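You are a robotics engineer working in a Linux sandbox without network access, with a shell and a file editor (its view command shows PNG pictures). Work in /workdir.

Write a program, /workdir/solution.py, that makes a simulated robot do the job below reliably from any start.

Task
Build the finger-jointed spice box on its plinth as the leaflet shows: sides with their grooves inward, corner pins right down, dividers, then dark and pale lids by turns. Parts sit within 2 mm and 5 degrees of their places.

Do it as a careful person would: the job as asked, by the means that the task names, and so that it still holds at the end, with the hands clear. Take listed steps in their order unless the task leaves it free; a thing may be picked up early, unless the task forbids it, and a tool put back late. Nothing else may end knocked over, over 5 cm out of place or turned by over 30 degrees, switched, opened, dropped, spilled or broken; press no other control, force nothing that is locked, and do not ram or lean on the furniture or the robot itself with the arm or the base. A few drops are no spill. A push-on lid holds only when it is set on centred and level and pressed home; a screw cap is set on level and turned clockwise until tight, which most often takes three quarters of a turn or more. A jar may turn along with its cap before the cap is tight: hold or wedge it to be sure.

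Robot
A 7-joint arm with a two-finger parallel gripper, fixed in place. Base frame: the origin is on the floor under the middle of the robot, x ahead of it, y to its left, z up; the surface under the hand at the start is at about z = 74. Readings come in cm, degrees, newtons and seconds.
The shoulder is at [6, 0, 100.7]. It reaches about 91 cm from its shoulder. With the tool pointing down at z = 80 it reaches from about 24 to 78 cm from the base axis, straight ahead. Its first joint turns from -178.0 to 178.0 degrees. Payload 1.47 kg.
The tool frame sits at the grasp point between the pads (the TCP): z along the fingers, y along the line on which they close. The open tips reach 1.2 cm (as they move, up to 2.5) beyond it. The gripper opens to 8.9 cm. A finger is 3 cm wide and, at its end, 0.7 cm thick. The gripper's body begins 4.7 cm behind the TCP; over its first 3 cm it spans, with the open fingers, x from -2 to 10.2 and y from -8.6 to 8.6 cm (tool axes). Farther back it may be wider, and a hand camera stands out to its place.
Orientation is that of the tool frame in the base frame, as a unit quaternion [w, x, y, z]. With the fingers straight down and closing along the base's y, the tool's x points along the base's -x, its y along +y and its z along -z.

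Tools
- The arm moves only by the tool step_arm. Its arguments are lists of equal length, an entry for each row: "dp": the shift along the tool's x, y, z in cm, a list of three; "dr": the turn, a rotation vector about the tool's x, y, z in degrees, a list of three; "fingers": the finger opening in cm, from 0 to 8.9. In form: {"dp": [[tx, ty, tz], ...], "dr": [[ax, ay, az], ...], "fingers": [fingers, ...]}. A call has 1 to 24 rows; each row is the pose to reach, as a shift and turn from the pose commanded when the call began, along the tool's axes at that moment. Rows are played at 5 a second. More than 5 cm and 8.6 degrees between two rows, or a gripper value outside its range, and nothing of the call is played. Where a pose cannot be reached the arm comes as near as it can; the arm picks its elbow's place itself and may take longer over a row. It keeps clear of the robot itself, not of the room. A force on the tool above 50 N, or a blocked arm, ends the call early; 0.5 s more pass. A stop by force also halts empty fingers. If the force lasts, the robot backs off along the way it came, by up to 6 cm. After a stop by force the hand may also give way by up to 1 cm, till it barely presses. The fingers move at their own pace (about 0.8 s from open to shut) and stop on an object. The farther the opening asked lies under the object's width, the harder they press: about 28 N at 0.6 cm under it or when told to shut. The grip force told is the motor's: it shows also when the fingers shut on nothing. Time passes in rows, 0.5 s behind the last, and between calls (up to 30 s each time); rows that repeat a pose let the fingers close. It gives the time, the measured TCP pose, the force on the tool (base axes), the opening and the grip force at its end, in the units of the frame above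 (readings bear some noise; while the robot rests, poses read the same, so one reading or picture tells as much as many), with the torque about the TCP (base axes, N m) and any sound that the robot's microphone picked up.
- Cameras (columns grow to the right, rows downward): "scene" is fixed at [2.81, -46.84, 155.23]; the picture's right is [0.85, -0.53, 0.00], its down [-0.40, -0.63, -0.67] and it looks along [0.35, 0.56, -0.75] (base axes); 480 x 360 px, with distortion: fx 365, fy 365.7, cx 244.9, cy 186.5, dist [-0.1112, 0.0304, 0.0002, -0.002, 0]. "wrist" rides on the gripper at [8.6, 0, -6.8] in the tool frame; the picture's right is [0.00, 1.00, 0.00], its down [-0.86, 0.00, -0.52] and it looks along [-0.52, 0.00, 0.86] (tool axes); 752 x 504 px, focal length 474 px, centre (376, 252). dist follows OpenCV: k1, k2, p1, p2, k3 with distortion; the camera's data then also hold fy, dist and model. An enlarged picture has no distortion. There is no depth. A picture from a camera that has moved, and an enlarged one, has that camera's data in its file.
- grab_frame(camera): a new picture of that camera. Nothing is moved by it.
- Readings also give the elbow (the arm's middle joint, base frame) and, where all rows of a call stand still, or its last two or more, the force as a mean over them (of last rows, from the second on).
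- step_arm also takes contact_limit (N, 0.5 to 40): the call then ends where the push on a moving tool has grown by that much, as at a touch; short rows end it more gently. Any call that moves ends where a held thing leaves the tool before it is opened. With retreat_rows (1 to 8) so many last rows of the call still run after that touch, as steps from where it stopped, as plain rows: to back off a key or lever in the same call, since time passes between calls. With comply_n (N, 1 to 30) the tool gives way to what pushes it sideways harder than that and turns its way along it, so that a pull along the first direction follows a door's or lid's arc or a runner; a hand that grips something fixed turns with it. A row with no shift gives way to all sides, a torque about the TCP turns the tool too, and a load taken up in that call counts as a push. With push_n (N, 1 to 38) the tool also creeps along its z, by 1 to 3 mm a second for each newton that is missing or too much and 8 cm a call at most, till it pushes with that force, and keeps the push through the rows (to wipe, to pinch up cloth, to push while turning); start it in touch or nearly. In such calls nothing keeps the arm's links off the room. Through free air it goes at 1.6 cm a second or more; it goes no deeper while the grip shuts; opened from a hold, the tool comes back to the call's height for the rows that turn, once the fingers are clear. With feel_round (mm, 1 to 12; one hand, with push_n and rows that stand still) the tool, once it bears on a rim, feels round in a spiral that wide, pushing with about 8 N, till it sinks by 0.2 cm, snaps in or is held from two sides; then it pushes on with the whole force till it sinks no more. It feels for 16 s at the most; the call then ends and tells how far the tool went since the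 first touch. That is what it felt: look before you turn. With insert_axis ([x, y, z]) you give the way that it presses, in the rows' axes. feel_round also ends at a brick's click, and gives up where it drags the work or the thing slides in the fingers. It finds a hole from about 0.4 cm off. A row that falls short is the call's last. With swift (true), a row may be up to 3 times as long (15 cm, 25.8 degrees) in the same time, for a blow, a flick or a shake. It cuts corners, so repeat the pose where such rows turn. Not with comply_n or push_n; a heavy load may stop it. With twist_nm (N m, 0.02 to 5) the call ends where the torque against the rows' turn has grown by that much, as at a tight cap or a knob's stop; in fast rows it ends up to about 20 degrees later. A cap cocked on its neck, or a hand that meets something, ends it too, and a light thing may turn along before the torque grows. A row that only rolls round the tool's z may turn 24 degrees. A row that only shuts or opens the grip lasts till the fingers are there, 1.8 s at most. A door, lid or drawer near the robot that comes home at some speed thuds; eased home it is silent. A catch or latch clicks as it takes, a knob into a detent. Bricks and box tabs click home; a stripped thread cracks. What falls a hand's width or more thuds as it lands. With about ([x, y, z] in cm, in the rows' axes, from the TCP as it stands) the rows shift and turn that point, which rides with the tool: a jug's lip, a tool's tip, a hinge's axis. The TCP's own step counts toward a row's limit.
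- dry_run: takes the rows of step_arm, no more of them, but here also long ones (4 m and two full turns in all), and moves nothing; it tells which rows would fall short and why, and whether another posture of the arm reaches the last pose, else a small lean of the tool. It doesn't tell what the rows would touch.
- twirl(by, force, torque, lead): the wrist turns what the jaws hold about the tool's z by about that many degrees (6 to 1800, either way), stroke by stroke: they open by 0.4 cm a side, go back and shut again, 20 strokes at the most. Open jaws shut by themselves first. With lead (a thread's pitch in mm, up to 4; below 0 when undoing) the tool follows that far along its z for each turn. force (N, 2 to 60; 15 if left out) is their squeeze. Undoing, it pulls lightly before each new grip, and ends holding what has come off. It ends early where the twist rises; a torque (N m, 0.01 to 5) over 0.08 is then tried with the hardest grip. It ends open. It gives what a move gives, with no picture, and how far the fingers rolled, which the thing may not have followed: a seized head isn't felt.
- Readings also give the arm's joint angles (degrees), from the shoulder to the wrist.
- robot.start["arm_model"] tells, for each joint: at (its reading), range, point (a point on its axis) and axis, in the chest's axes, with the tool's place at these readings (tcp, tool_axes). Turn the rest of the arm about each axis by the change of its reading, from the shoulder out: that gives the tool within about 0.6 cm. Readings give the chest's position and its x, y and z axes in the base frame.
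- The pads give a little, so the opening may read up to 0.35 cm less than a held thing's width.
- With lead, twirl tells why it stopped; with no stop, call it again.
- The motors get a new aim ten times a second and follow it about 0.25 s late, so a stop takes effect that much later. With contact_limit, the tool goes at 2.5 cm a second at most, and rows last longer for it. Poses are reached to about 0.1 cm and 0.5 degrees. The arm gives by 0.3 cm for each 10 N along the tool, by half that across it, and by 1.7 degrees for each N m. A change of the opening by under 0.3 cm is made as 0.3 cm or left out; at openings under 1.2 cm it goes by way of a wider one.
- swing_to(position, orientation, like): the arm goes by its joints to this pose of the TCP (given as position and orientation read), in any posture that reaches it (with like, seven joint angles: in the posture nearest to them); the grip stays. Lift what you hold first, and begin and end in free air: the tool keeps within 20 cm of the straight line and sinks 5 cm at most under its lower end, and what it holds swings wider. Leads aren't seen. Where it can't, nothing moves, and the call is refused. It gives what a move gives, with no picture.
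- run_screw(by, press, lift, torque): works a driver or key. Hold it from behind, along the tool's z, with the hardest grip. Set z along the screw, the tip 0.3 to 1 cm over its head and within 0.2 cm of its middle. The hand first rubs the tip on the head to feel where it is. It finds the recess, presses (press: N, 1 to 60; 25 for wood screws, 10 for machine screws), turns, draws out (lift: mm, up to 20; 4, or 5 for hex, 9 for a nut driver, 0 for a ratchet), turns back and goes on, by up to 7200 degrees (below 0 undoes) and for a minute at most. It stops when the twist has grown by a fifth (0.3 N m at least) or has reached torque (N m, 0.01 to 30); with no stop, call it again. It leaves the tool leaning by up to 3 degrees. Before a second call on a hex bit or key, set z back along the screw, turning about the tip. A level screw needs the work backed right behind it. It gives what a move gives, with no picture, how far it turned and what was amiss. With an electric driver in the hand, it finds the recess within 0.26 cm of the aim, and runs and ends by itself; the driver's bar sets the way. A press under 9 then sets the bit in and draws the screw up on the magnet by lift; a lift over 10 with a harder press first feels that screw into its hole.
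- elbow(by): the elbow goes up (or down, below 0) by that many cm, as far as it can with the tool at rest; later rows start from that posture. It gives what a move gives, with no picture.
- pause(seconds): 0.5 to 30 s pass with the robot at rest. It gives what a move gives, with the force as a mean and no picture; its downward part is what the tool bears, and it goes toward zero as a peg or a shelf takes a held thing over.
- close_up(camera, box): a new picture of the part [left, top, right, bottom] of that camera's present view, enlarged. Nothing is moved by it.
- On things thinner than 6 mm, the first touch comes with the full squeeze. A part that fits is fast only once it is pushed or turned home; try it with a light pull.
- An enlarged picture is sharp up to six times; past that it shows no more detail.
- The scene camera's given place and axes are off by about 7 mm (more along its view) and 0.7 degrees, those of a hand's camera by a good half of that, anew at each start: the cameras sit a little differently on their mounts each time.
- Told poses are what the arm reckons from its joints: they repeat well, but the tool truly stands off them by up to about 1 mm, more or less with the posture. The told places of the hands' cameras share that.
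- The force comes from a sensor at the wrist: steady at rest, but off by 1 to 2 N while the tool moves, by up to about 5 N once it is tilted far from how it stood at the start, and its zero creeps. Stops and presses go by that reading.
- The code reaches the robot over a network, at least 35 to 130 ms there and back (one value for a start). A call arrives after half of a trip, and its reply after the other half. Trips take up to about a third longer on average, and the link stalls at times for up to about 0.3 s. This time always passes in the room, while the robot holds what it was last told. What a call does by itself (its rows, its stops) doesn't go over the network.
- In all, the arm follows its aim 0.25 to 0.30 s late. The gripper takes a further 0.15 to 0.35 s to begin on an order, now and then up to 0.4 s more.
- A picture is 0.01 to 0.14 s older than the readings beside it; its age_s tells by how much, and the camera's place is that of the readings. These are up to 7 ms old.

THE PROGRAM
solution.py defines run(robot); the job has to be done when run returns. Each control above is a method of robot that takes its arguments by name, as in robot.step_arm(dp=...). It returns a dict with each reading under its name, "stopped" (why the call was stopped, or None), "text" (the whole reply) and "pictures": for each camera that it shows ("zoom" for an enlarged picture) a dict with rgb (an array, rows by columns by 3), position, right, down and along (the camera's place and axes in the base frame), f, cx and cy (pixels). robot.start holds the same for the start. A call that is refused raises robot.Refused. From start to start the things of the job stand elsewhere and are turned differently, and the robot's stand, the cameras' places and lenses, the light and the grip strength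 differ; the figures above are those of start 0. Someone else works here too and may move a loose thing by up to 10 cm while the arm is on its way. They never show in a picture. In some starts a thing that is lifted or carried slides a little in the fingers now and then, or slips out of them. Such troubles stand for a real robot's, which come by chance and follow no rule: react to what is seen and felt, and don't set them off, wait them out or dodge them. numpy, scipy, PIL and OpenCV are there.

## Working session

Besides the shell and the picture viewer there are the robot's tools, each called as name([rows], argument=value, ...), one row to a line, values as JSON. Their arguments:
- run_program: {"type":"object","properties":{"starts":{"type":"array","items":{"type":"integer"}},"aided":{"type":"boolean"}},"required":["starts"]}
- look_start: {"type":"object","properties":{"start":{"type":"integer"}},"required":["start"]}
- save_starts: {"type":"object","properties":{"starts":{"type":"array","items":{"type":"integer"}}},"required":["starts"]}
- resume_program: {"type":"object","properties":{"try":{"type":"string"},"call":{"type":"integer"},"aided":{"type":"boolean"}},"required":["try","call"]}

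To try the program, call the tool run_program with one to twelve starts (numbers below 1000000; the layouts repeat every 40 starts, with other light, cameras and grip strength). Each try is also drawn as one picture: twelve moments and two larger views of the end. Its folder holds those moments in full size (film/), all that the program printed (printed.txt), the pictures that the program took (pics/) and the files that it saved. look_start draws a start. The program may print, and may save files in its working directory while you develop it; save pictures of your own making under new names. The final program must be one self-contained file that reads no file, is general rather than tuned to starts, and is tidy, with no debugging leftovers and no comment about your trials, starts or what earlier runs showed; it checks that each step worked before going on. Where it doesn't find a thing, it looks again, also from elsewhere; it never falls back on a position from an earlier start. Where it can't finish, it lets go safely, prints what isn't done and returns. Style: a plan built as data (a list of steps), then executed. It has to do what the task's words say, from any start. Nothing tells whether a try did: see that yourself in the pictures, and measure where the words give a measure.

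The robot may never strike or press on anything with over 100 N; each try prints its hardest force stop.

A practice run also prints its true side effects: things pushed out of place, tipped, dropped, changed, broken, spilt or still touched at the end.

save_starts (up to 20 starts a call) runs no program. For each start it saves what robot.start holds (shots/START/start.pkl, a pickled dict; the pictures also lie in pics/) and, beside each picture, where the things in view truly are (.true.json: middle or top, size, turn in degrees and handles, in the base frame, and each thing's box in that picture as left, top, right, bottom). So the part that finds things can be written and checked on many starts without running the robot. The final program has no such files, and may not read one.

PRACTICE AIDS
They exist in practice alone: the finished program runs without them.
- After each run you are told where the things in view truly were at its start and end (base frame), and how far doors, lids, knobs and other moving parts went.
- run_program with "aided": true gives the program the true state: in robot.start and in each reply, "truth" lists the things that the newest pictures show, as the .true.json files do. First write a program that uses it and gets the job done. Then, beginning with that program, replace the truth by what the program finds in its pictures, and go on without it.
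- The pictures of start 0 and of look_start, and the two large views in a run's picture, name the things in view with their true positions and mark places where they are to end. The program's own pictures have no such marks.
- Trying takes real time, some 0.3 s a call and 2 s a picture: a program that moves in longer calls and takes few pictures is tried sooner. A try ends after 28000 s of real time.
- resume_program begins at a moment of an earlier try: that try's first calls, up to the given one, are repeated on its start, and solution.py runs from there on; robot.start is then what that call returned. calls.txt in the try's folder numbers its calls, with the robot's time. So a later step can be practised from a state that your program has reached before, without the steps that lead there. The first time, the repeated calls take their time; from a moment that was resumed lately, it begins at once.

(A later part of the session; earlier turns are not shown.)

```bash
cd /workdir && cat src/a_*.py src/b_*.py
```

```text
"""Builds the finger-jointed spice box: sides, corner pins, dividers and lids.

Every part is found by fitting a model of its edges to pictures of the hand camera, measured
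again in the fingers, put in by feel and checked by sight. Lengths are in cm, angles in degrees.
"""
import itertools
import math
from collections import Counter
from contextlib import suppress
from dataclasses import dataclass, field
from functools import cache, cached_property

import cv2
import numpy as np
from scipy import ndimage
from scipy.spatial.transform import Rotation

UP = np.array([0.0, 0.0, 1.0])


# ---------------------------------------------------------------- poses

def turn(rotvec):
    return Rotation.from_rotvec(rotvec, degrees=True).as_matrix()


def rotvec(matrix):
    return Rotation.from_matrix(matrix).as_rotvec(degrees=True)


def wrap(angle):
    return (angle + 180.0) % 360.0 - 180.0


def heading(vector):
    return math.degrees(math.atan2(vector[1], vector[0]))


def unit(v):
    return v / np.maximum(np.linalg.norm(v, axis=-1, keepdims=True), 1e-9)


class Pose:
    """A rigid frame: origin p, and axes in the columns of R."""

    def __init__(self, p=(0, 0, 0), R=np.eye(3)):
        self.p, self.R = np.array(p, float), np.array(R, float)

    @classmethod
    def flat(cls, x, y, z, yaw=0.0):
        return cls((x, y, z), turn((0, 0, yaw)))

    def __matmul__(self, other):
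        return Pose(self.p + self.R @ other.p, self.R @ other.R)

    def __call__(self, points):
        return np.asarray(points, float) @ self.R.T + self.p

    @property
    def inv(self):
        back = np.linalg.inv(self.R)
        return Pose(-back @ self.p, back)

    @property
    def yaw(self):
        return heading(self.R[:, 0])

    def shifted(self, by):
        return Pose(self.p + by, self.R)

    def about(self, point):
        """The same turn, made about this point and not about the origin."""
        return Pose(point - self.R @ point, self.R)

    def is_near(self, other):
        return np.linalg.norm(self.p - other.p) < 3 and np.linalg.norm(self.R - other.R) < 0.3

    def offset_from(self, other):
        """Shift and turn that lead from other to this pose, in other's axes."""
        step = other.inv @ self
        return step.p, rotvec(step.R)


# ---------------------------------------------------------------- what the things look like

COLOURS = {                                  # lit from above, in shade, and with glare
    "mat": ((90, 140, 140), (52, 82, 82), (130, 180, 180)),
    "dark": ((42, 43, 46), (18, 16, 14), (66, 68, 78)),
    "walnut": ((131, 106, 87), (95, 76, 62), (160, 132, 111)),
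    "pine": ((221, 198, 162), (150, 125, 96), (240, 236, 230)),
    "beech": ((240, 185, 130), (105, 72, 44), (170, 122, 80)),
    "brass": ((131, 107, 39), (60, 50, 20), (170, 140, 60)),
    "blue": ((106, 140, 182), (72, 87, 100), (150, 175, 205)),
}
MATERIALS = list(COLOURS)
DARK = MATERIALS.index("dark")
PALETTE = np.array(list(COLOURS.values()), float)
EDGE, HOLE, FLANK = range(3)
CHAMFER = 0.06


def block(x, y, z):
    """A box from three ranges; a single number stands for a range about zero."""
    spans = [(-s / 2, s / 2) if np.isscalar(s) else s for s in (x, y, z)]
    return np.array(spans, float).T


def surface(box, spacing=1.5):
    """Points spread over the faces of a box."""
    axes = [np.linspace(a, b, 2 + int((b - a) / spacing)) for a, b in box.T]
    points = np.array(list(itertools.product(*axes)))
    return points[np.isclose(points[:, None], box).any((1, 2))]


class Shape:
    """Solid boxes, which hide things, and points along the edges, which are looked for in pictures.

    An edge point is a row of: place, direction, the normals of its two faces, radius, kind, material.
    """

    def __init__(self):
        self.boxes, self.box_material, self.edges = np.zeros((0, 2, 3)), np.zeros(0, int), np.zeros((0, 15))

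    def _edges(self, place, along, a, b, radius, kind, material):
        columns = [np.broadcast_to(v, place.shape) for v in (place, along, a, b)]
        tail = np.broadcast_to([radius, kind, MATERIALS.index(material)], (len(place), 3))
        self.edges = np.vstack([self.edges, np.hstack(columns + [tail])])

    def solid(self, material, boxes):
        self.boxes = np.concatenate([self.boxes, boxes])
        self.box_material = np.append(self.box_material, [MATERIALS.index(material)] * len(boxes))
        return self

    @cached_property
    def corners(self):
        return np.array(list(itertools.product(*zip(self.boxes.min((0, 1)), self.boxes.max((0, 1))))))

    @cached_property
    def middle(self):
        return self.corners.mean(0)

    @cached_property
    def size(self):
        return np.ptp(self.corners, axis=0)

    def contains(self, points):
        inside = (points[:, None] > self.boxes[:, 0]) & (points[:, None] < self.boxes[:, 1])
        return inside.all(2).any(1)

    def board(self, material, boxes, chamfer=CHAMFER, spacing=0.25):
        """Boxes that join to one piece, with the outer edges of that piece."""
        self.solid(material, boxes)
        axes = np.eye(3)
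        for box, k, i, j in itertools.product(boxes, range(3), (0, 1), (0, 1)):
            u, v, length = (k + 1) % 3, (k + 2) % 3, box[1, k] - box[0, k]
            count = max(4, round(length / spacing))
            place = np.zeros((count, 3))
            place[:, k] = box[0, k] + length * (np.arange(count) + 1) / (count + 1)
            place[:, u], place[:, v] = box[i, u], box[j, v]
            a, b = axes[u] * (2 * i - 1), axes[v] * (2 * j - 1)
            covered = [self.contains(place + 0.01 * d) for d in (a + b, a - b, b - a)]
            self._edges(place[~np.any(covered, 0)], axes[k], a, b, chamfer, EDGE, material)
        return self

    def _ring(self, centre, radius, count):
        angle = np.arange(count) * 2 * np.pi / count
        out = np.column_stack([np.cos(angle), np.sin(angle), np.zeros(count)])
        return np.array(centre) + radius * out, np.cross(UP, out), out

    def holes(self, material, centres, radius):
        for centre in centres:
            place, along, out = self._ring(centre, radius, 24)
            self._edges(place, along, UP, -out, 0.0, HOLE, material)
        return self

    def rod(self, material, radius, low, high, chamfer=0.0, rims=(1,)):
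        """An upright cylinder on the shape's axis; rims tells which of its ends are free."""
        self.solid(material, [block(1.6 * radius, 1.6 * radius, (low, high))])
        z = np.arange(low + 0.2, high - 0.15, 0.25)
        for side in (-1, 1):
            self._edges(z[:, None] * UP, side * UP, UP, UP, radius, FLANK, material)
        for end in rims:
            place, along, out = self._ring((0, 0, high if end > 0 else low), radius, 32)
            self._edges(place, along, end * UP, out, chamfer, EDGE, material)
        return self


WALL, HEIGHT, PLY = 1.4, 6.0, 0.5            # thickness and height of a side, thickness of a divider
LENGTH, WIDTH, BAY = 24.3, 13.2, 5.5         # the box from outside, and the pitch of its bays
GROOVE, GROOVE_DEPTH, JOINT_DEPTH, BORE = 0.62, 0.4, 1.44, 0.362
FLOOR, LEDGE = 0.5, 2.3                      # the raised floor over the ledge, the ledge over the bench
CORNER = np.array([LENGTH - WALL, WIDTH - WALL]) / 2
CORNERS = [(sx * CORNER[0], sy * CORNER[1]) for sx in (1, -1) for sy in (1, -1)]
CROSSINGS = (-BAY, 0.0, BAY)
PIN_LENGTH, PIN_HEAD = 8.5, 1.6
LID_TOP, LID_PLUG, KNOB, KNOB_TOP = 1.3, 0.6, 0.79, 3.25


def between(half, cuts):
    """The stretches of a length that remain between grooves or slots."""
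    marks = [-half] + [c + s * GROOVE / 2 for c in cuts for s in (-1, 1)] + [half]
    return list(zip(marks[::2], marks[1::2]))


def side_shape(length, grooves, fingers):
    """x runs along a side, y points out of its grooved face, z up from its foot."""
    half, back = length / 2 - JOINT_DEPTH, WALL / 2 - GROOVE_DEPTH
    boxes = [block(2 * half, (-WALL / 2, back), (0, HEIGHT))]
    boxes += [block(span, (back, WALL / 2), (0, HEIGHT)) for span in between(half, grooves)]
    boxes += [block(span, WALL, z) for z in fingers for span in ((half, length / 2), (-length / 2, -half))]
    bores = [(s * (length - WALL) / 2, 0, fingers[-1][1]) for s in (-1, 1)]
    return Shape().board("pine", boxes).holes("pine", bores, BORE)


def divider_shape(length, height, slots, slotted, whole):
    boxes = [block(length, PLY, whole)] + [block(span, PLY, slotted) for span in between(length / 2, slots)]
    return Shape().board("beech", boxes)


def pin_shape():
    neck = PIN_LENGTH - PIN_HEAD
    shape = Shape().rod("brass", 0.11, 0, 0.3, rims=(-1,)).rod("brass", 0.285, 0.45, neck, rims=(-1,))
    return shape.rod("brass", 0.55, neck, PIN_LENGTH - 0.12, rims=(-1,)).rod("brass", 0.43, PIN_LENGTH - 0.12, PIN_LENGTH)


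def lid_shape(material):
    shape = Shape().board(material, [block(10.8, 5.4, (LID_PLUG, LID_TOP))], 0.08)
    shape.solid(material, [block(10.16, 4.76, (0, LID_PLUG))])
    return shape.rod("beech", KNOB, LID_TOP, KNOB_TOP, 0.16)


def plinth_shape():
    """The origin lies on the ledge that the sides stand on, x runs along the box."""
    shape = Shape().board("dark", [block(30.03, 18.98, (-LEDGE, -0.88))], 0.0, 0.5)
    shape.board("walnut", [block(25.5, 14.4, (-0.88, 0))], spacing=0.5)
    shape.edges = shape.edges[shape.edges[:, [8, 11]].max(1) > 0.5]
    shape.solid("walnut", [block(21.4, 10.3, (0, FLOOR))])
    return shape.holes("walnut", [(x, y, 0) for x, y in CORNERS], BORE)


def leaflet_shape():
    """The room that the leaning leaflet takes up; the origin is the middle of its foot edge."""
    steps = np.arange(0, 27, 3.0)
    return Shape().solid("pine", [block(43.0, (-20.0, -z / 2), (z, z + 3)) for z in steps])


def hand_shape(width):
    """The fingers at this opening, a little oversize, in the tool's frame."""
    tip = finger_tip(width) + 0.1
    tiers = ((3.2, 0.85, tip), (2.6, 1.7, tip - 0.7), (3.2, 3.0, tip - 3.6))
    return Shape().solid("dark", [block(across, sorted((s * width / 2, s * (width / 2 + thick))), (-4.7, end))
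                                  for across, thick, end in tiers for s in (-1, 1)])


def finger_tip(width):
    """How far the fingers reach beyond the grasp point; they swing on an arc."""
    return 2.63 - 0.0255 * (width - 1.85) ** 2


SHAPES = {
    "long side": side_shape(LENGTH, CROSSINGS, ((0, 1.16), (2.44, 3.56), (4.84, HEIGHT))),
    "short side": side_shape(WIDTH, (0.0,), ((1.24, 2.36), (3.64, 4.76))),
    "long divider": divider_shape(22.1, 4.7, CROSSINGS, (2.3, 4.7), (0, 2.3)),
    "cross divider": divider_shape(11.0, 5.5, (0.0,), (0, 2.4), (2.4, 5.5)),
    "pin": pin_shape(),
    "dark lid": lid_shape("walnut"),
    "pale lid": lid_shape("pine"),
    "plinth": plinth_shape(),
    "leaflet": leaflet_shape(),
    "bench": Shape().solid("mat", [block(400.0, 400.0, (-10.0, 0.0))]),
    "rack": Shape().solid("dark", [block(27.0, 5.7, (-0.4, 1.4))]),         # a stand's share for one part
    "small rack": Shape().solid("dark", [block(13.2, 4.8, (-0.4, 1.4))]),
    "pin block": Shape().solid("dark", [block(4.2, 4.2, (-0.6, 3.0))]),
    "mat": Shape(),
    "robot": Shape().solid("pine", [block(15.0, 15.0, (-30.0, 8.0))]),
}


@dataclass(eq=False)
class Body:
    kind: str
    pose: Pose
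    shape: Shape = None
    riders: list = field(default_factory=list)      # the bodies that move with it
    stand: "Body" = None                            # where a part stood at first

    def __post_init__(self):
        self.shape = self.shape or SHAPES[self.kind]

    def put(self, pose):
        for rider in self.riders:
            rider.pose = pose @ self.pose.inv @ rider.pose
        self.pose = pose

    @property
    def middle(self):
        return self.pose(self.shape.middle)

    def distance_from(self, pose):
        """How far its farthest corner is from where it would be at that pose."""
        return np.linalg.norm(self.pose(self.shape.corners) - pose(self.shape.corners), axis=1).max()


def clearance(points, bodies):
    """The least distance from the points to the bodies, if that is small; below zero inside them."""
    least = 9.0
    for body in bodies:
        local = (points - body.pose.p) @ body.pose.R
        local = local[(np.abs(local - body.shape.middle) < body.shape.size / 2 + 3).all(1), None]
        if len(local):
            outside = np.maximum(body.shape.boxes[:, 0] - local, local - body.shape.boxes[:, 1])
            least = (np.linalg.norm(np.maximum(outside, 0), axis=2) + np.minimum(outside.max(2), 0)).min(initial=least)
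    return least
```

```bash
cd /workdir && cat src/c_*.py src/d_*.py
```

```text
# ---------------------------------------------------------------- fitting models to pictures

def camera_of(picture):
    axes = np.column_stack([picture[k] for k in ("right", "down", "along")])
    return Pose(picture["position"], Rotation.from_matrix(axes).as_matrix())


class View:
    """A picture of the hand camera, with the tool's pose and opening at that moment."""

    def __init__(self, picture, tool, width, mount):
        self.rgb = picture["rgb"]
        self.smooth = cv2.GaussianBlur(self.rgb.astype(np.float32), (0, 0), 0.7)
        self.f, self.centre = picture["f"], np.array([picture["cx"], picture["cy"]]) - 0.5
        self.told, self.tool, self.mount = camera_of(picture), tool, mount
        self.hand = Body("hand", tool, hand_shape(width))
        self.truth = getattr(View, "truth", None)  #D

    @cached_property
    def materials(self):
        """For each pixel the material nearest in colour, taking the mat as the white balance."""
        colour = self.smooth + 8.0
        red, green, blue = np.moveaxis(colour, -1, 0)
        teal = (green > 1.25 * red) & (blue < 1.15 * green) & (green > 50)
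        if teal.mean() < 0.03:
            return np.full(teal.shape, -1)
        expected = np.minimum((PALETTE + 8.0) * np.median(colour[teal], 0) / (PALETTE[0, 0] + 8.0), 260.0)
        weights = np.array([[1, -1, 0], [0, -1, 1], [0, 0.22, 0]], np.float32).T
        features, samples = np.log(colour) @ weights, np.log(expected.reshape(-1, 3)) @ weights
        return (np.square(samples).sum(1) - 2 * features @ samples.T).argmin(-1) // PALETTE.shape[1]

    @property
    def camera(self):
        return self.told @ self.mount.pose

    def project(self, points):
        local = self.camera.inv(points)
        return self.centre + self.f * local[..., :2] / np.maximum(local[..., 2:], 0.1)

    def shows(self, pixels, margin=0):
        size = np.array(self.rgb.shape[1::-1])
        return ((pixels >= margin) & (pixels < size - 1 - margin)).all(-1)

    def colours(self, pixels):
        grid = pixels.reshape(-1, pixels.shape[-2], 2).astype(np.float32)
        found = cv2.remap(self.smooth, grid, None, cv2.INTER_LINEAR, borderMode=cv2.BORDER_REPLICATE)
        return found.reshape(pixels.shape[:-1] + (3,))


def cast(origin, targets, bodies):
    """For rays from origin through targets: the distance to the first body hit, and its material."""
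    rays = unit(targets - origin)
    nearest, material = np.full(len(rays), np.inf), np.zeros(len(rays), int)
    for body in bodies:
        middle = body.middle - origin
        near = np.nonzero(middle @ middle - (rays @ middle) ** 2 < body.shape.size @ body.shape.size / 4)[0]
        if not len(near):
            continue
        local = rays[near] @ body.pose.R
        local[np.abs(local) < 1e-9] = 1e-9
        t = (body.shape.boxes - body.pose.inv(origin))[None] / local[:, None, None]
        enter, leave = t.min(2).max(2), t.max(2).min(2)
        enter[(enter > leave) | (enter < 0)] = np.inf
        first = enter.min(1)
        closer = first < nearest[near]
        nearest[near[closer]] = first[closer]
        material[near[closer]] = body.shape.box_material[enter.argmin(1)[closer]]
    return nearest, material


@dataclass
class Outline:
    """The edge points of a body that one view shows, and where the picture has them."""
    body: Body
    view: View
    local: np.ndarray       # in the body's frame
    normal: np.ndarray      # in the picture, away from the body
    contrast: np.ndarray    # the change of colour to expect along the normal
    weight: np.ndarray
    lengthwise: np.ndarray  # whether the edge runs along the body
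    seen: np.ndarray = None
    found: np.ndarray = None

    def pixels(self):
        return self.view.project(self.body.pose(self.local))

    def search(self, reach):
        """Looks for each edge within reach pixels along its normal."""
        steps = np.arange(-reach - 1.5, reach + 1.6, 0.5)
        start, along = self.pixels(), self.normal[:, ::-1] * (1, -1)
        lines = start[:, None] + steps[:, None] * self.normal[:, None]
        colours = sum(self.view.colours(lines + k * along[:, None]) for k in (-1, 0, 1)) / 3
        profile = np.einsum("nsc,nc->ns", colours, self.contrast)
        slope, steps = (profile[:, 3:] - profile[:, :-3]) / 1.5, steps[:-3] + 0.75
        mid = slope[:, 1:-1]
        peaks = np.where((mid >= slope[:, :-2]) & (mid > slope[:, 2:]), mid, 0)
        best = (peaks * np.exp(-0.5 * (steps[1:-1] / reach) ** 2)).argmax(1)
        rows = np.arange(len(best))
        before, top, after = (slope[rows, best + k] for k in range(3))
        shift = steps[best + 1] + 0.25 * (before - after) / np.minimum(before - 2 * top + after, -1e-6)
        self.found = peaks[rows, best] > 3.0
        self.seen = start + np.where(self.found, shift, 0)[:, None] * self.normal

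    def misses(self):
        return ((self.seen - self.pixels()) * self.normal).sum(1)


def outline(body, view, scene):
    """Works out which edges of a body show in a view, and against what."""
    e, eye = body.shape.edges, view.camera.p
    place, along, a, b = e[:, 0:3], e[:, 3:6], e[:, 6:9], e[:, 9:12]
    radius, kind, material = e[:, 12:13], e[:, 13], e[:, 14].astype(int)
    ray = unit(place - body.pose.inv(eye))
    face_a, face_b = -(ray * a).sum(1), -(ray * b).sum(1)
    crease = (face_a > 0) & (face_b > 0) & (kind != FLANK)
    up = body.pose.R[2]
    top_a, top_b = (a @ up > 0.7) & (face_a > 0.2), (b @ up > 0.7) & (face_b > 0.2)
    keep = np.where(crease | (kind == HOLE), top_a | top_b, (face_a > 0) | (face_b > 0)) | (kind == FLANK)
    out = unit(np.cross(along, ray))
    away = np.where(crease[:, None], np.where(top_a[:, None], b, a), a + b)
    out[(kind != FLANK) & ((out * away).sum(1) < 0)] *= -1
    inset = np.where(((out * a).sum(1) < (out * b).sum(1))[:, None], a, b)
    inset = np.where(crease[:, None], (a + b) / 2, inset)
    local = np.where((kind == FLANK)[:, None], place + radius * out, place - radius * inset)
    keep &= np.linalg.norm(np.cross(along, ray), axis=1) > 0.25
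    keep &= view.shows(view.project(body.pose(local)), 4)
    local, out, along, kind, material, crease = (v[keep] for v in (local, out, along, kind, material, crease))

    points, out = body.pose(local), out @ body.pose.R.T
    depth = np.linalg.norm(points - eye, axis=1)
    others = [other for other in scene if other is not body] + [view.hand]
    gap = out * (0.04 + 2.5 * depth[:, None] / view.f)
    behind, backdrop = cast(eye, points + gap, others + [body])
    hidden = cast(eye, points + 0.3 * gap, [body])[0] < depth - 0.6
    for probe in (points + gap, points - gap):
        hidden |= cast(eye, probe, others)[0] < depth - 0.25
    alike = crease | (kind == HOLE) | (backdrop == material)
    on_top = (top_a | top_b)[keep] & (kind != FLANK)
    contrast, shadow = PALETTE[backdrop, 0] - PALETTE[material, 1 - on_top], unit(PALETTE[backdrop, 0])
    darkening = (unit(contrast) * shadow).sum(1)
    by_hue = (backdrop == 0) & (darkening > 0) & (material != DARK)     # else a shadow would pass for the edge
    contrast = unit(contrast) - shadow * (darkening * by_hue)[:, None]
    contrast[alike] = -1
    contrast[~alike & np.isinf(behind) & (unit(points - eye)[:, 2] > -0.4)] = 1        # the room is lighter than a shaded face
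    weight = np.where(kind == HOLE, 1.0, np.where(alike, on_top * np.where(crease, 0.3, 0.8), 1.0))
    pixels = view.project(points)
    tangent = unit(view.project(points + 0.01 * along @ body.pose.R.T) - pixels)
    normal = tangent[:, ::-1] * (1, -1)
    normal[((view.project(points + 0.01 * out) - pixels) * normal).sum(1) < 0] *= -1
    lengthwise = np.abs(along[:, body.shape.size.argmax()]) > 0.99
    use = ~hidden & (weight > 0) & ~(crease & (material == DARK))
    return Outline(body, view, local[use], normal[use], unit(contrast[use]), weight[use], lengthwise[use])


def jacobian(line, frame):
    """How far the outline's points move along their normals as frame shifts and turns about itself."""
    camera, points = line.view.camera, line.body.pose(line.local)
    c = camera.inv(points)
    slope = np.column_stack([line.normal, -(line.normal * c[:, :2]).sum(1) / c[:, 2]]) * line.view.f / c[:, 2:]
    slope = slope @ camera.R.T @ frame.R
    return np.hstack([slope, np.radians(np.cross(frame.inv(points), slope))])


def fit(free, views, scene=(), reaches=(8, 5, 3, 2)):
    """Moves the free bodies till their edges lie on those in the views.

    free maps a body (or the camera's mount) to how far it may be off along and about its own axes.
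    Returns, for each body, the share of its edges that the pictures confirm.
    """
    bodies = list(free)
    shown = list(dict.fromkeys(b for body in bodies for b in [body] + body.riders if len(b.shape.boxes)))
    scene = list(dict.fromkeys(shown + list(scene)))
    priors = [body.pose for body in bodies]
    stiffness = np.concatenate([1 / np.maximum(free[body], 1e-4) ** 2 for body in bodies])
    for reach in reaches:
        lines = [outline(body, view, scene) for body in shown if len(body.shape.edges) for view in views]
        lines = [line for line in lines if len(line.local)]
        for line in lines:
            line.search(reach)
        for scale in (reach / 2, reach / 3, reach / 4):
            strayed = np.concatenate([np.concatenate(b.pose.offset_from(p)) for b, p in zip(bodies, priors)])
            matrix, pull = np.diag(stiffness), -stiffness * strayed
            for line in lines:
                miss, rows = line.misses(), np.zeros((len(line.local), len(stiffness)))
                for k, body in enumerate(bodies):
                    if line.body is body or line.body in body.riders:
                        rows[:, 6 * k:6 * k + 6] = jacobian(line, body.pose)
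                    elif body.kind == "mount":
                        rows[:, 6 * k:6 * k + 6] = -jacobian(line, line.view.camera)
                weight = line.weight * line.found / (1 + (miss / scale) ** 2) ** 2
                matrix += rows.T @ (rows * weight[:, None])
                pull += rows.T @ (weight * miss)
            for body, step in zip(bodies, np.linalg.solve(matrix, pull).reshape(-1, 6)):
                body.put(body.pose @ Pose(step[:3], turn(step[3:])))
    return {body: confirmed([line for line in lines if line.body is body]) for body in shown}


def confirmed(lines):
    """The share of a body's edges that were found in place; edges along it and across it count alike."""
    if not lines:
        return 0.0
    weight = np.concatenate([line.weight for line in lines])
    lengthwise = np.concatenate([line.lengthwise for line in lines])
    good = weight * np.concatenate([line.found & (np.abs(line.misses()) < 1.5) for line in lines])
    groups = [(good[group].sum(), weight[group].sum()) for group in (lengthwise, ~lengthwise)]
    return sum(g / max(w, 5.0) for g, w in groups) / max(sum(min(w / 5.0, 1.0) for _, w in groups), 1.0)


def refit(part, frame, freedom, views, scene, reaches=(14, 8, 5, 3, 2), starts=(Pose(),)):
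    """Fits a part that moves with frame, from several starts in that frame. Returns the best support and pose."""
    results = []
    for start in starts:
        copy = Body(part.kind, part.pose)
        carrier = Body("frame", frame, Shape(), riders=[copy])
        carrier.put(frame @ start)
        results.append((fit({carrier: freedom}, views, [b for b in scene if b is not part], reaches)[copy], copy.pose))
    return max(results, key=lambda result: result[0])


def fit_mount(mount, target, views):
    """Fits the camera's mount and a level target together, starting from what each view tells by itself."""
    freedom, starts = (1, 1, 1, 0, 0, 2), [Pose((x, y, 0)) for x in (-1, 0, 1) for y in (-1, 0, 1)]
    places = [refit(target, target.pose, freedom, [view], [], starts=starts)[1].p for view in views]
    rows = np.vstack([np.hstack([np.eye(3), -view.camera.R]) for view in views] + [0.2 * np.eye(6)[3:]])
    place, shift = np.linalg.lstsq(rows, np.concatenate(places + [np.zeros(3)]), rcond=None)[0].reshape(2, 3)
    target.pose, mount.pose = Pose(place, target.pose.R), mount.pose @ Pose(shift)
    return fit({target: freedom, mount: (0.3, 0.3, 0.4, 0.4, 0.4, 0.4)}, views, (), (12, 8, 5, 3, 2, 2))[target]


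# ---------------------------------------------------------------- finding things from scratch

CELL, MAP_CELLS = 0.25, 340
PROOF = {"pin": 0.35}           # the share of its edges that a thing must show, where it is not the usual one


def spot(view, z, patches, turns, count):
    """The best places on the level z for a pattern of (material, length, width, weight, y) patches."""
    camera = view.camera
    middle = camera.p + camera.R[:, 2] * (z - camera.p[2]) / min(camera.R[2, 2], -0.5)
    ticks = (np.arange(MAP_CELLS) - MAP_CELLS // 2) * CELL
    grid = middle * (1, 1, 0) + np.stack(np.broadcast_arrays(ticks, ticks[:, None], z), -1)
    pixels = np.clip(view.project(grid), -9, 9999).astype(np.float32)
    maps = {material: cv2.remap((view.materials == MATERIALS.index(material)).astype(np.float32),
                                pixels, None, cv2.INTER_LINEAR) for material, *_ in patches}
    half = math.ceil(max(math.hypot(p[1], p[2] + 2 * abs(p[4])) for p in patches) / 2 / CELL) + 1
    span = np.arange(-half, half + 1) * CELL
    scores = np.zeros((len(turns), MAP_CELLS, MAP_CELLS), np.float32)
    for score, yaw in zip(scores, np.radians(turns)):
        u = span * math.cos(yaw) + span[:, None] * math.sin(yaw)
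        v = span[:, None] * math.cos(yaw) - span * math.sin(yaw)
        for name, seen in maps.items():
            kernel = np.zeros(u.shape, np.float32)
            for material, length, width, weight, y in patches:
                if material == name:
                    inside = np.clip(0.5 + np.minimum(length / 2 - np.abs(u), width / 2 - np.abs(v - y)) / CELL, 0, 1)
                    kernel += weight * inside / inside.sum()
            score += cv2.filter2D(seen, -1, kernel, borderType=cv2.BORDER_CONSTANT)
    best = scores.max(0)
    rows, columns = np.nonzero((best == ndimage.maximum_filter(best, 9)) & (best > 0.35))
    order = np.argsort(-best[rows, columns])[:count]
    return [Pose.flat(*grid[r, c], turns[scores[:, r, c].argmax()]) for r, c in zip(rows[order], columns[order])]


def face(material, length, width, rim=1.5):
    """The pattern of a rectangle of one material that ends where it should."""
    share = length * width / ((length + 2 * rim) * (width + 2 * rim))
    return [(material, length, width, 1 / (1 - share), 0), (material, length + 2 * rim, width + 2 * rim, -1 / (1 - share), 0)]


@dataclass
class Look:
    """One way in which a thing shows from above."""
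    patches: list
    top: float              # the height of the pattern over the bench
    below: Pose             # the thing's frame, from the middle of the pattern
    turn_step: float
    stand: str              # what it stands in or on


def upright(material, length, width, height, foot, turn_step, stand="mat"):
    return Look(face(material, length, width), foot + height, Pose((0, 0, -height)), turn_step, stand)


LOOKS = {
    "plinth": [upright("walnut", 25.5, 14.4, 0.0, LEDGE, 3)],
    "long side": [upright("pine", LENGTH, WALL, HEIGHT, 0.4, 2, "rack")],
    "short side": [upright("pine", 12.4, WALL, HEIGHT, 0.4, 3, "rack")],
    "long divider": [upright("beech", 22.1, PLY, 4.7, 0.4, 1.5, "rack")],
    "cross divider": [upright("beech", 11.0, PLY, 5.5, 0.4, 3, "small rack")],
    "pin": [upright("brass", 1.0, 1.0, PIN_LENGTH, 0.6, 180, "pin block")],
    "dark lid": [upright("walnut", 10.8, 5.4, LID_TOP, 0.0, 4)],
    "pale lid": [upright("pine", 10.8, 5.4, LID_TOP, 0.0, 4)],
}
LEAFLET_FOOT = [("pine", 42.0, 1.2, 3.0, -1.0), ("pine", 50.0, 1.2, -3.0, -1.0), ("mat", 42.0, 2.0, 0.5, 1.5)]


def sightings(kind, view, bench, known, count):
    """Up to count things of this kind that the view shows whole, apart from the known ones."""
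    found, eye = [], view.camera.p
    for look in LOOKS[kind]:
        for pose in spot(view, bench + look.top, look.patches, np.arange(0, 180, look.turn_step), 16):
            if len(found) == count:
                break
            probes = pose([(x, y, 0) for x in (-0.7, 0, 0.7) for y in (-0.8, -0.4, 0, 0.4, 0.8)])
            if cast(eye, probes, list(known) + found)[0].min() < np.linalg.norm(pose.p - eye) + 1.5:
                continue
            tries = {}
            for aside in (0.0, -0.6, 0.6):
                body = Body(kind, pose @ Pose((0, aside, 0)) @ look.below)
                body.stand = Body(look.stand, body.pose)
                body.riders = [body.stand]
                tries[body] = fit({body: (1, 1, 0.1 if known else 1, 0, 0, 3)}, [view], known, (9, 5, 3, 2))[body]
                body.riders = []
            body = max(tries, key=tries.get)
            corners = body.pose(body.shape.corners * (0.85, 0.85, 1))
            whole = view.shows(view.project(corners)).all() and (not known or np.isinf(cast(eye, corners, [view.hand])[0]).all())
            if whole and tries[body] > PROOF.get(kind, 0.78):
                found.append(body)
    return found


def face_grooves(side, view):
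    """Turns the model of a side about if its grooves, which show as dark notches, are on the other face."""
    grooves = CROSSINGS if side.kind == "long side" else (0.0,)
    pixels = view.project(side.pose([[(x, y, HEIGHT) for x in grooves] for y in (0.5, -0.5)]))
    front, back = view.colours(pixels).sum(2)[:, view.shows(pixels).all(0)]
    if front.sum() > back.sum():
        side.pose = side.pose @ Pose.flat(0, 0, 0, 180)


# ---------------------------------------------------------------- finding a part in any attitude

ANY_WAY, LEVEL = (0.5, 0.5, 0.5, 5, 5, 5), (0.5, 0.5, 0.5, 0, 0, 5)
WARM = [MATERIALS.index(material) for material in ("walnut", "pine", "beech", "brass")]
SQUARE = Rotation.create_group("O")         # the attitudes in which a box stands level


class Clues:
    """Where a view shows a material that no known body accounts for (1), and where it does not (-1)."""
    COARSE = 4

    def __init__(self, view, material, scene):
        self.view, (height, width) = view, view.materials.shape
        pixels = np.mgrid[1.5:height:self.COARSE, 1.5:width:self.COARSE][::-1].transpose(1, 2, 0)
        targets = self.point(pixels.reshape(-1, 2), 1.0)
        depth, known = (v.reshape(pixels.shape[:2]) for v in cast(view.camera.p, targets, scene + [view.hand]))
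        printed = cast(view.camera.p, targets, [b for b in scene if b.kind in ("leaflet", "robot")])[0]
        unclear = ndimage.binary_dilation((known == material) | np.isfinite(printed).reshape(known.shape))
        wooden = ndimage.binary_dilation(np.isin(known, WARM))
        self.depth, unclear, wooden = (v.repeat(self.COARSE, 0).repeat(self.COARSE, 1)[:height, :width] for v in (depth, unclear, wooden))
        cases = [unclear, view.materials == material, ~np.isin(view.materials, WARM), wooden]
        self.sign = np.select(cases, [0, 1, -1, -0.3], 0.7).astype(np.float32)

    def point(self, pixels, depth):
        rays = np.column_stack([(pixels - self.view.centre) / self.view.f, np.ones(len(pixels))])
        return self.view.camera(rays * depth)

    def patches(self, z, least):
        """The places on the level z of the patches that are bigger than least, the biggest first."""
        mask = cv2.morphologyEx((self.sign == 1).astype(np.uint8), cv2.MORPH_OPEN, np.ones((3, 3)))
        _, _, stats, middles = cv2.connectedComponentsWithStats(mask)
        eye, areas = self.view.camera.p, stats[1:, cv2.CC_STAT_AREA]
        rays = self.point(middles[1:], 1.0) - eye
        places = eye + rays * (z - eye[2]) / rays[:, 2:]
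        return [places[k] for k in np.argsort(-areas) if areas[k] * ((eye[2] - z) / self.view.f) ** 2 > least]

    def agreement(self, points, normals, areas):
        """For each row of surface points, the area that shows on the material less the area that shows off it."""
        rays = points - self.view.camera.p.astype(np.float32)
        distance = np.linalg.norm(rays, axis=-1)
        pixels = self.view.project(points)
        u, v = np.moveaxis(np.clip(pixels + 0.5, 0, np.array(self.sign.shape[::-1]) - 1).astype(int), -1, 0)
        sign = np.where(self.view.shows(pixels) & (distance < self.depth[v, u] + 0.7), self.sign[v, u], -0.1)
        return (sign * np.maximum(-(rays * normals).sum(-1) / distance, 0)) @ areas


def skin(shape, count=120):
    """Points spread at random over a shape's surface, from its middle, with their normals and areas."""
    chance, sizes = np.random.default_rng(0), shape.boxes[:, 1] - shape.boxes[:, 0]
    faces = sizes.prod(1, keepdims=True) / sizes
    box, axis = np.divmod(chance.choice(faces.size, 20 * count, p=faces.ravel() / faces.sum()), 3)
    share, side = chance.random((len(box), 3)), chance.integers(2, size=len(box))
    share[np.arange(len(box)), axis] = side
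    points, normals = shape.boxes[box, 0] + share * sizes[box], np.eye(3)[axis] * (2 * side[:, None] - 1)
    outer = np.nonzero(~shape.contains(points + 0.01 * normals))[0]
    area = 2 * faces.sum() * len(outer) / len(box)
    return points[outer[:count]] - shape.middle, normals[outer[:count]], np.full(count, area / count)


def rough_pose(shape, clues, line, seed):
    """The pose near a line at which a shape best fills the patches that the views show."""
    chance, (points, normals, areas) = np.random.default_rng(seed), skin(shape)
    middles = np.linspace(*line, 8000) + chance.normal(size=(8000, 3)) * np.minimum(shape.size.max() / 8, 2.5)
    turns = Rotation.random(len(middles), random_state=seed)
    if seed % 2:
        turns = Rotation.from_rotvec(np.outer(chance.random(len(turns)), np.pi * UP)) * SQUARE[chance.integers(24, size=len(turns))]
    for spread in np.geomspace(1.0, 0.06, 14):
        axes = turns.as_matrix().transpose(0, 2, 1)
        placed, facing = middles[:, None] + points @ axes, normals @ axes
        order = np.argsort(-sum(clue.agreement(placed, facing, areas) for clue in clues))
        parents = np.tile(order[:40], 15)
        noise = chance.normal(size=(len(parents), 6)) * spread * chance.random((len(parents), 1))
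        noise[:40] = 0
        middles = middles[parents] + 1.2 * noise[:, :3]
        turns = turns[parents] * Rotation.from_rotvec(noise[:, 3:] * np.where(shape.size < shape.size.max(), 0.25, 0.7))
    return Pose(middles[0] - turns[0].apply(shape.middle), turns[0].as_matrix())


def exact_poses(kind, pose, views, scene):
    """Fits a part's edges from a rough pose, each way up. Yields the support and the pose."""
    for flip in np.vstack([np.zeros(3), 180 * np.eye(3)]):
        trial = Body(kind, pose @ Pose(R=turn(flip)).about(SHAPES[kind].middle))
        yield refit(trial, Pose(trial.middle), ANY_WAY, views, scene, (12, 8, 5, 3, 2))


def identify(kind, views, scene, bench, line, likely):
    """The part of this kind that the views show near a line, or at the likely pose; None if they show none."""
    shape = SHAPES[kind]
    alike = [bench] + [body for body in scene if body.shape.box_material[0] == shape.box_material[0]]
    clues = [Clues(view, shape.box_material[0], scene) for view in views]
    guesses = [rough_pose(shape, clues, line, seed) for seed in range(4)] + ([likely] if likely else [])
    points, normals, areas = skin(shape, 400)

    def merit(result):
        support, pose = result
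        placed = pose(points + shape.middle)
        filled = sum(clue.agreement(placed, normals @ pose.R.T, areas) for clue in clues) / (len(clues) * areas.sum() / 4)
        afloat = min(abs(clearance(placed, scene + [bench])), 1.0)
        return support + filled / 2 - 0.15 * afloat - 2 * (clearance(placed, alike) < -0.4)

    results = [result for guess in guesses for result in exact_poses(kind, guess, views, scene)]
    log("  identify", [(round(float(r[0]), 2), round(float(merit(r) - r[0]), 2)) for r in (max(results[k:k + 4], key=merit) for k in range(0, len(results), 4))])  #D
    support, pose = max(results, key=merit)
    if support < 0.6 or merit((support, pose)) < 0.7:
        return None
    if kind.endswith("side") and likely and pose.R[:, 0] @ likely.R[:, 0] < 0:      # it looks the same upside down
        pose = pose @ Pose(R=turn((0, 180, 0))).about(shape.middle)
    if kind == "pin":
        pose = max((pose @ Pose.flat(0, 0, 0, spin) for spin in range(0, 360, 3)), key=lambda twin: twin.R[2, 0])
    axis = np.abs(pose.R[2]).argmax()
    upward = pose.R[:, axis] * np.sign(pose.R[2, axis])
    if upward[2] > 0.99:
        level = Body(kind, Pose(R=Rotation.align_vectors(UP, upward)[0].as_matrix()).about(pose(shape.corners).mean(0)) @ pose)
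        level_support, level_pose = refit(level, Pose(level.middle), LEVEL, views, scene, (8, 5, 3, 2))
        log("  level", support, level_support, np.degrees(np.arccos(min(upward[2], 1))))  #D
        if level_support > support - (0.2 if kind == "pin" and axis == 2 else 0.03):
            pose = level_pose
    return Body(kind, pose)
```

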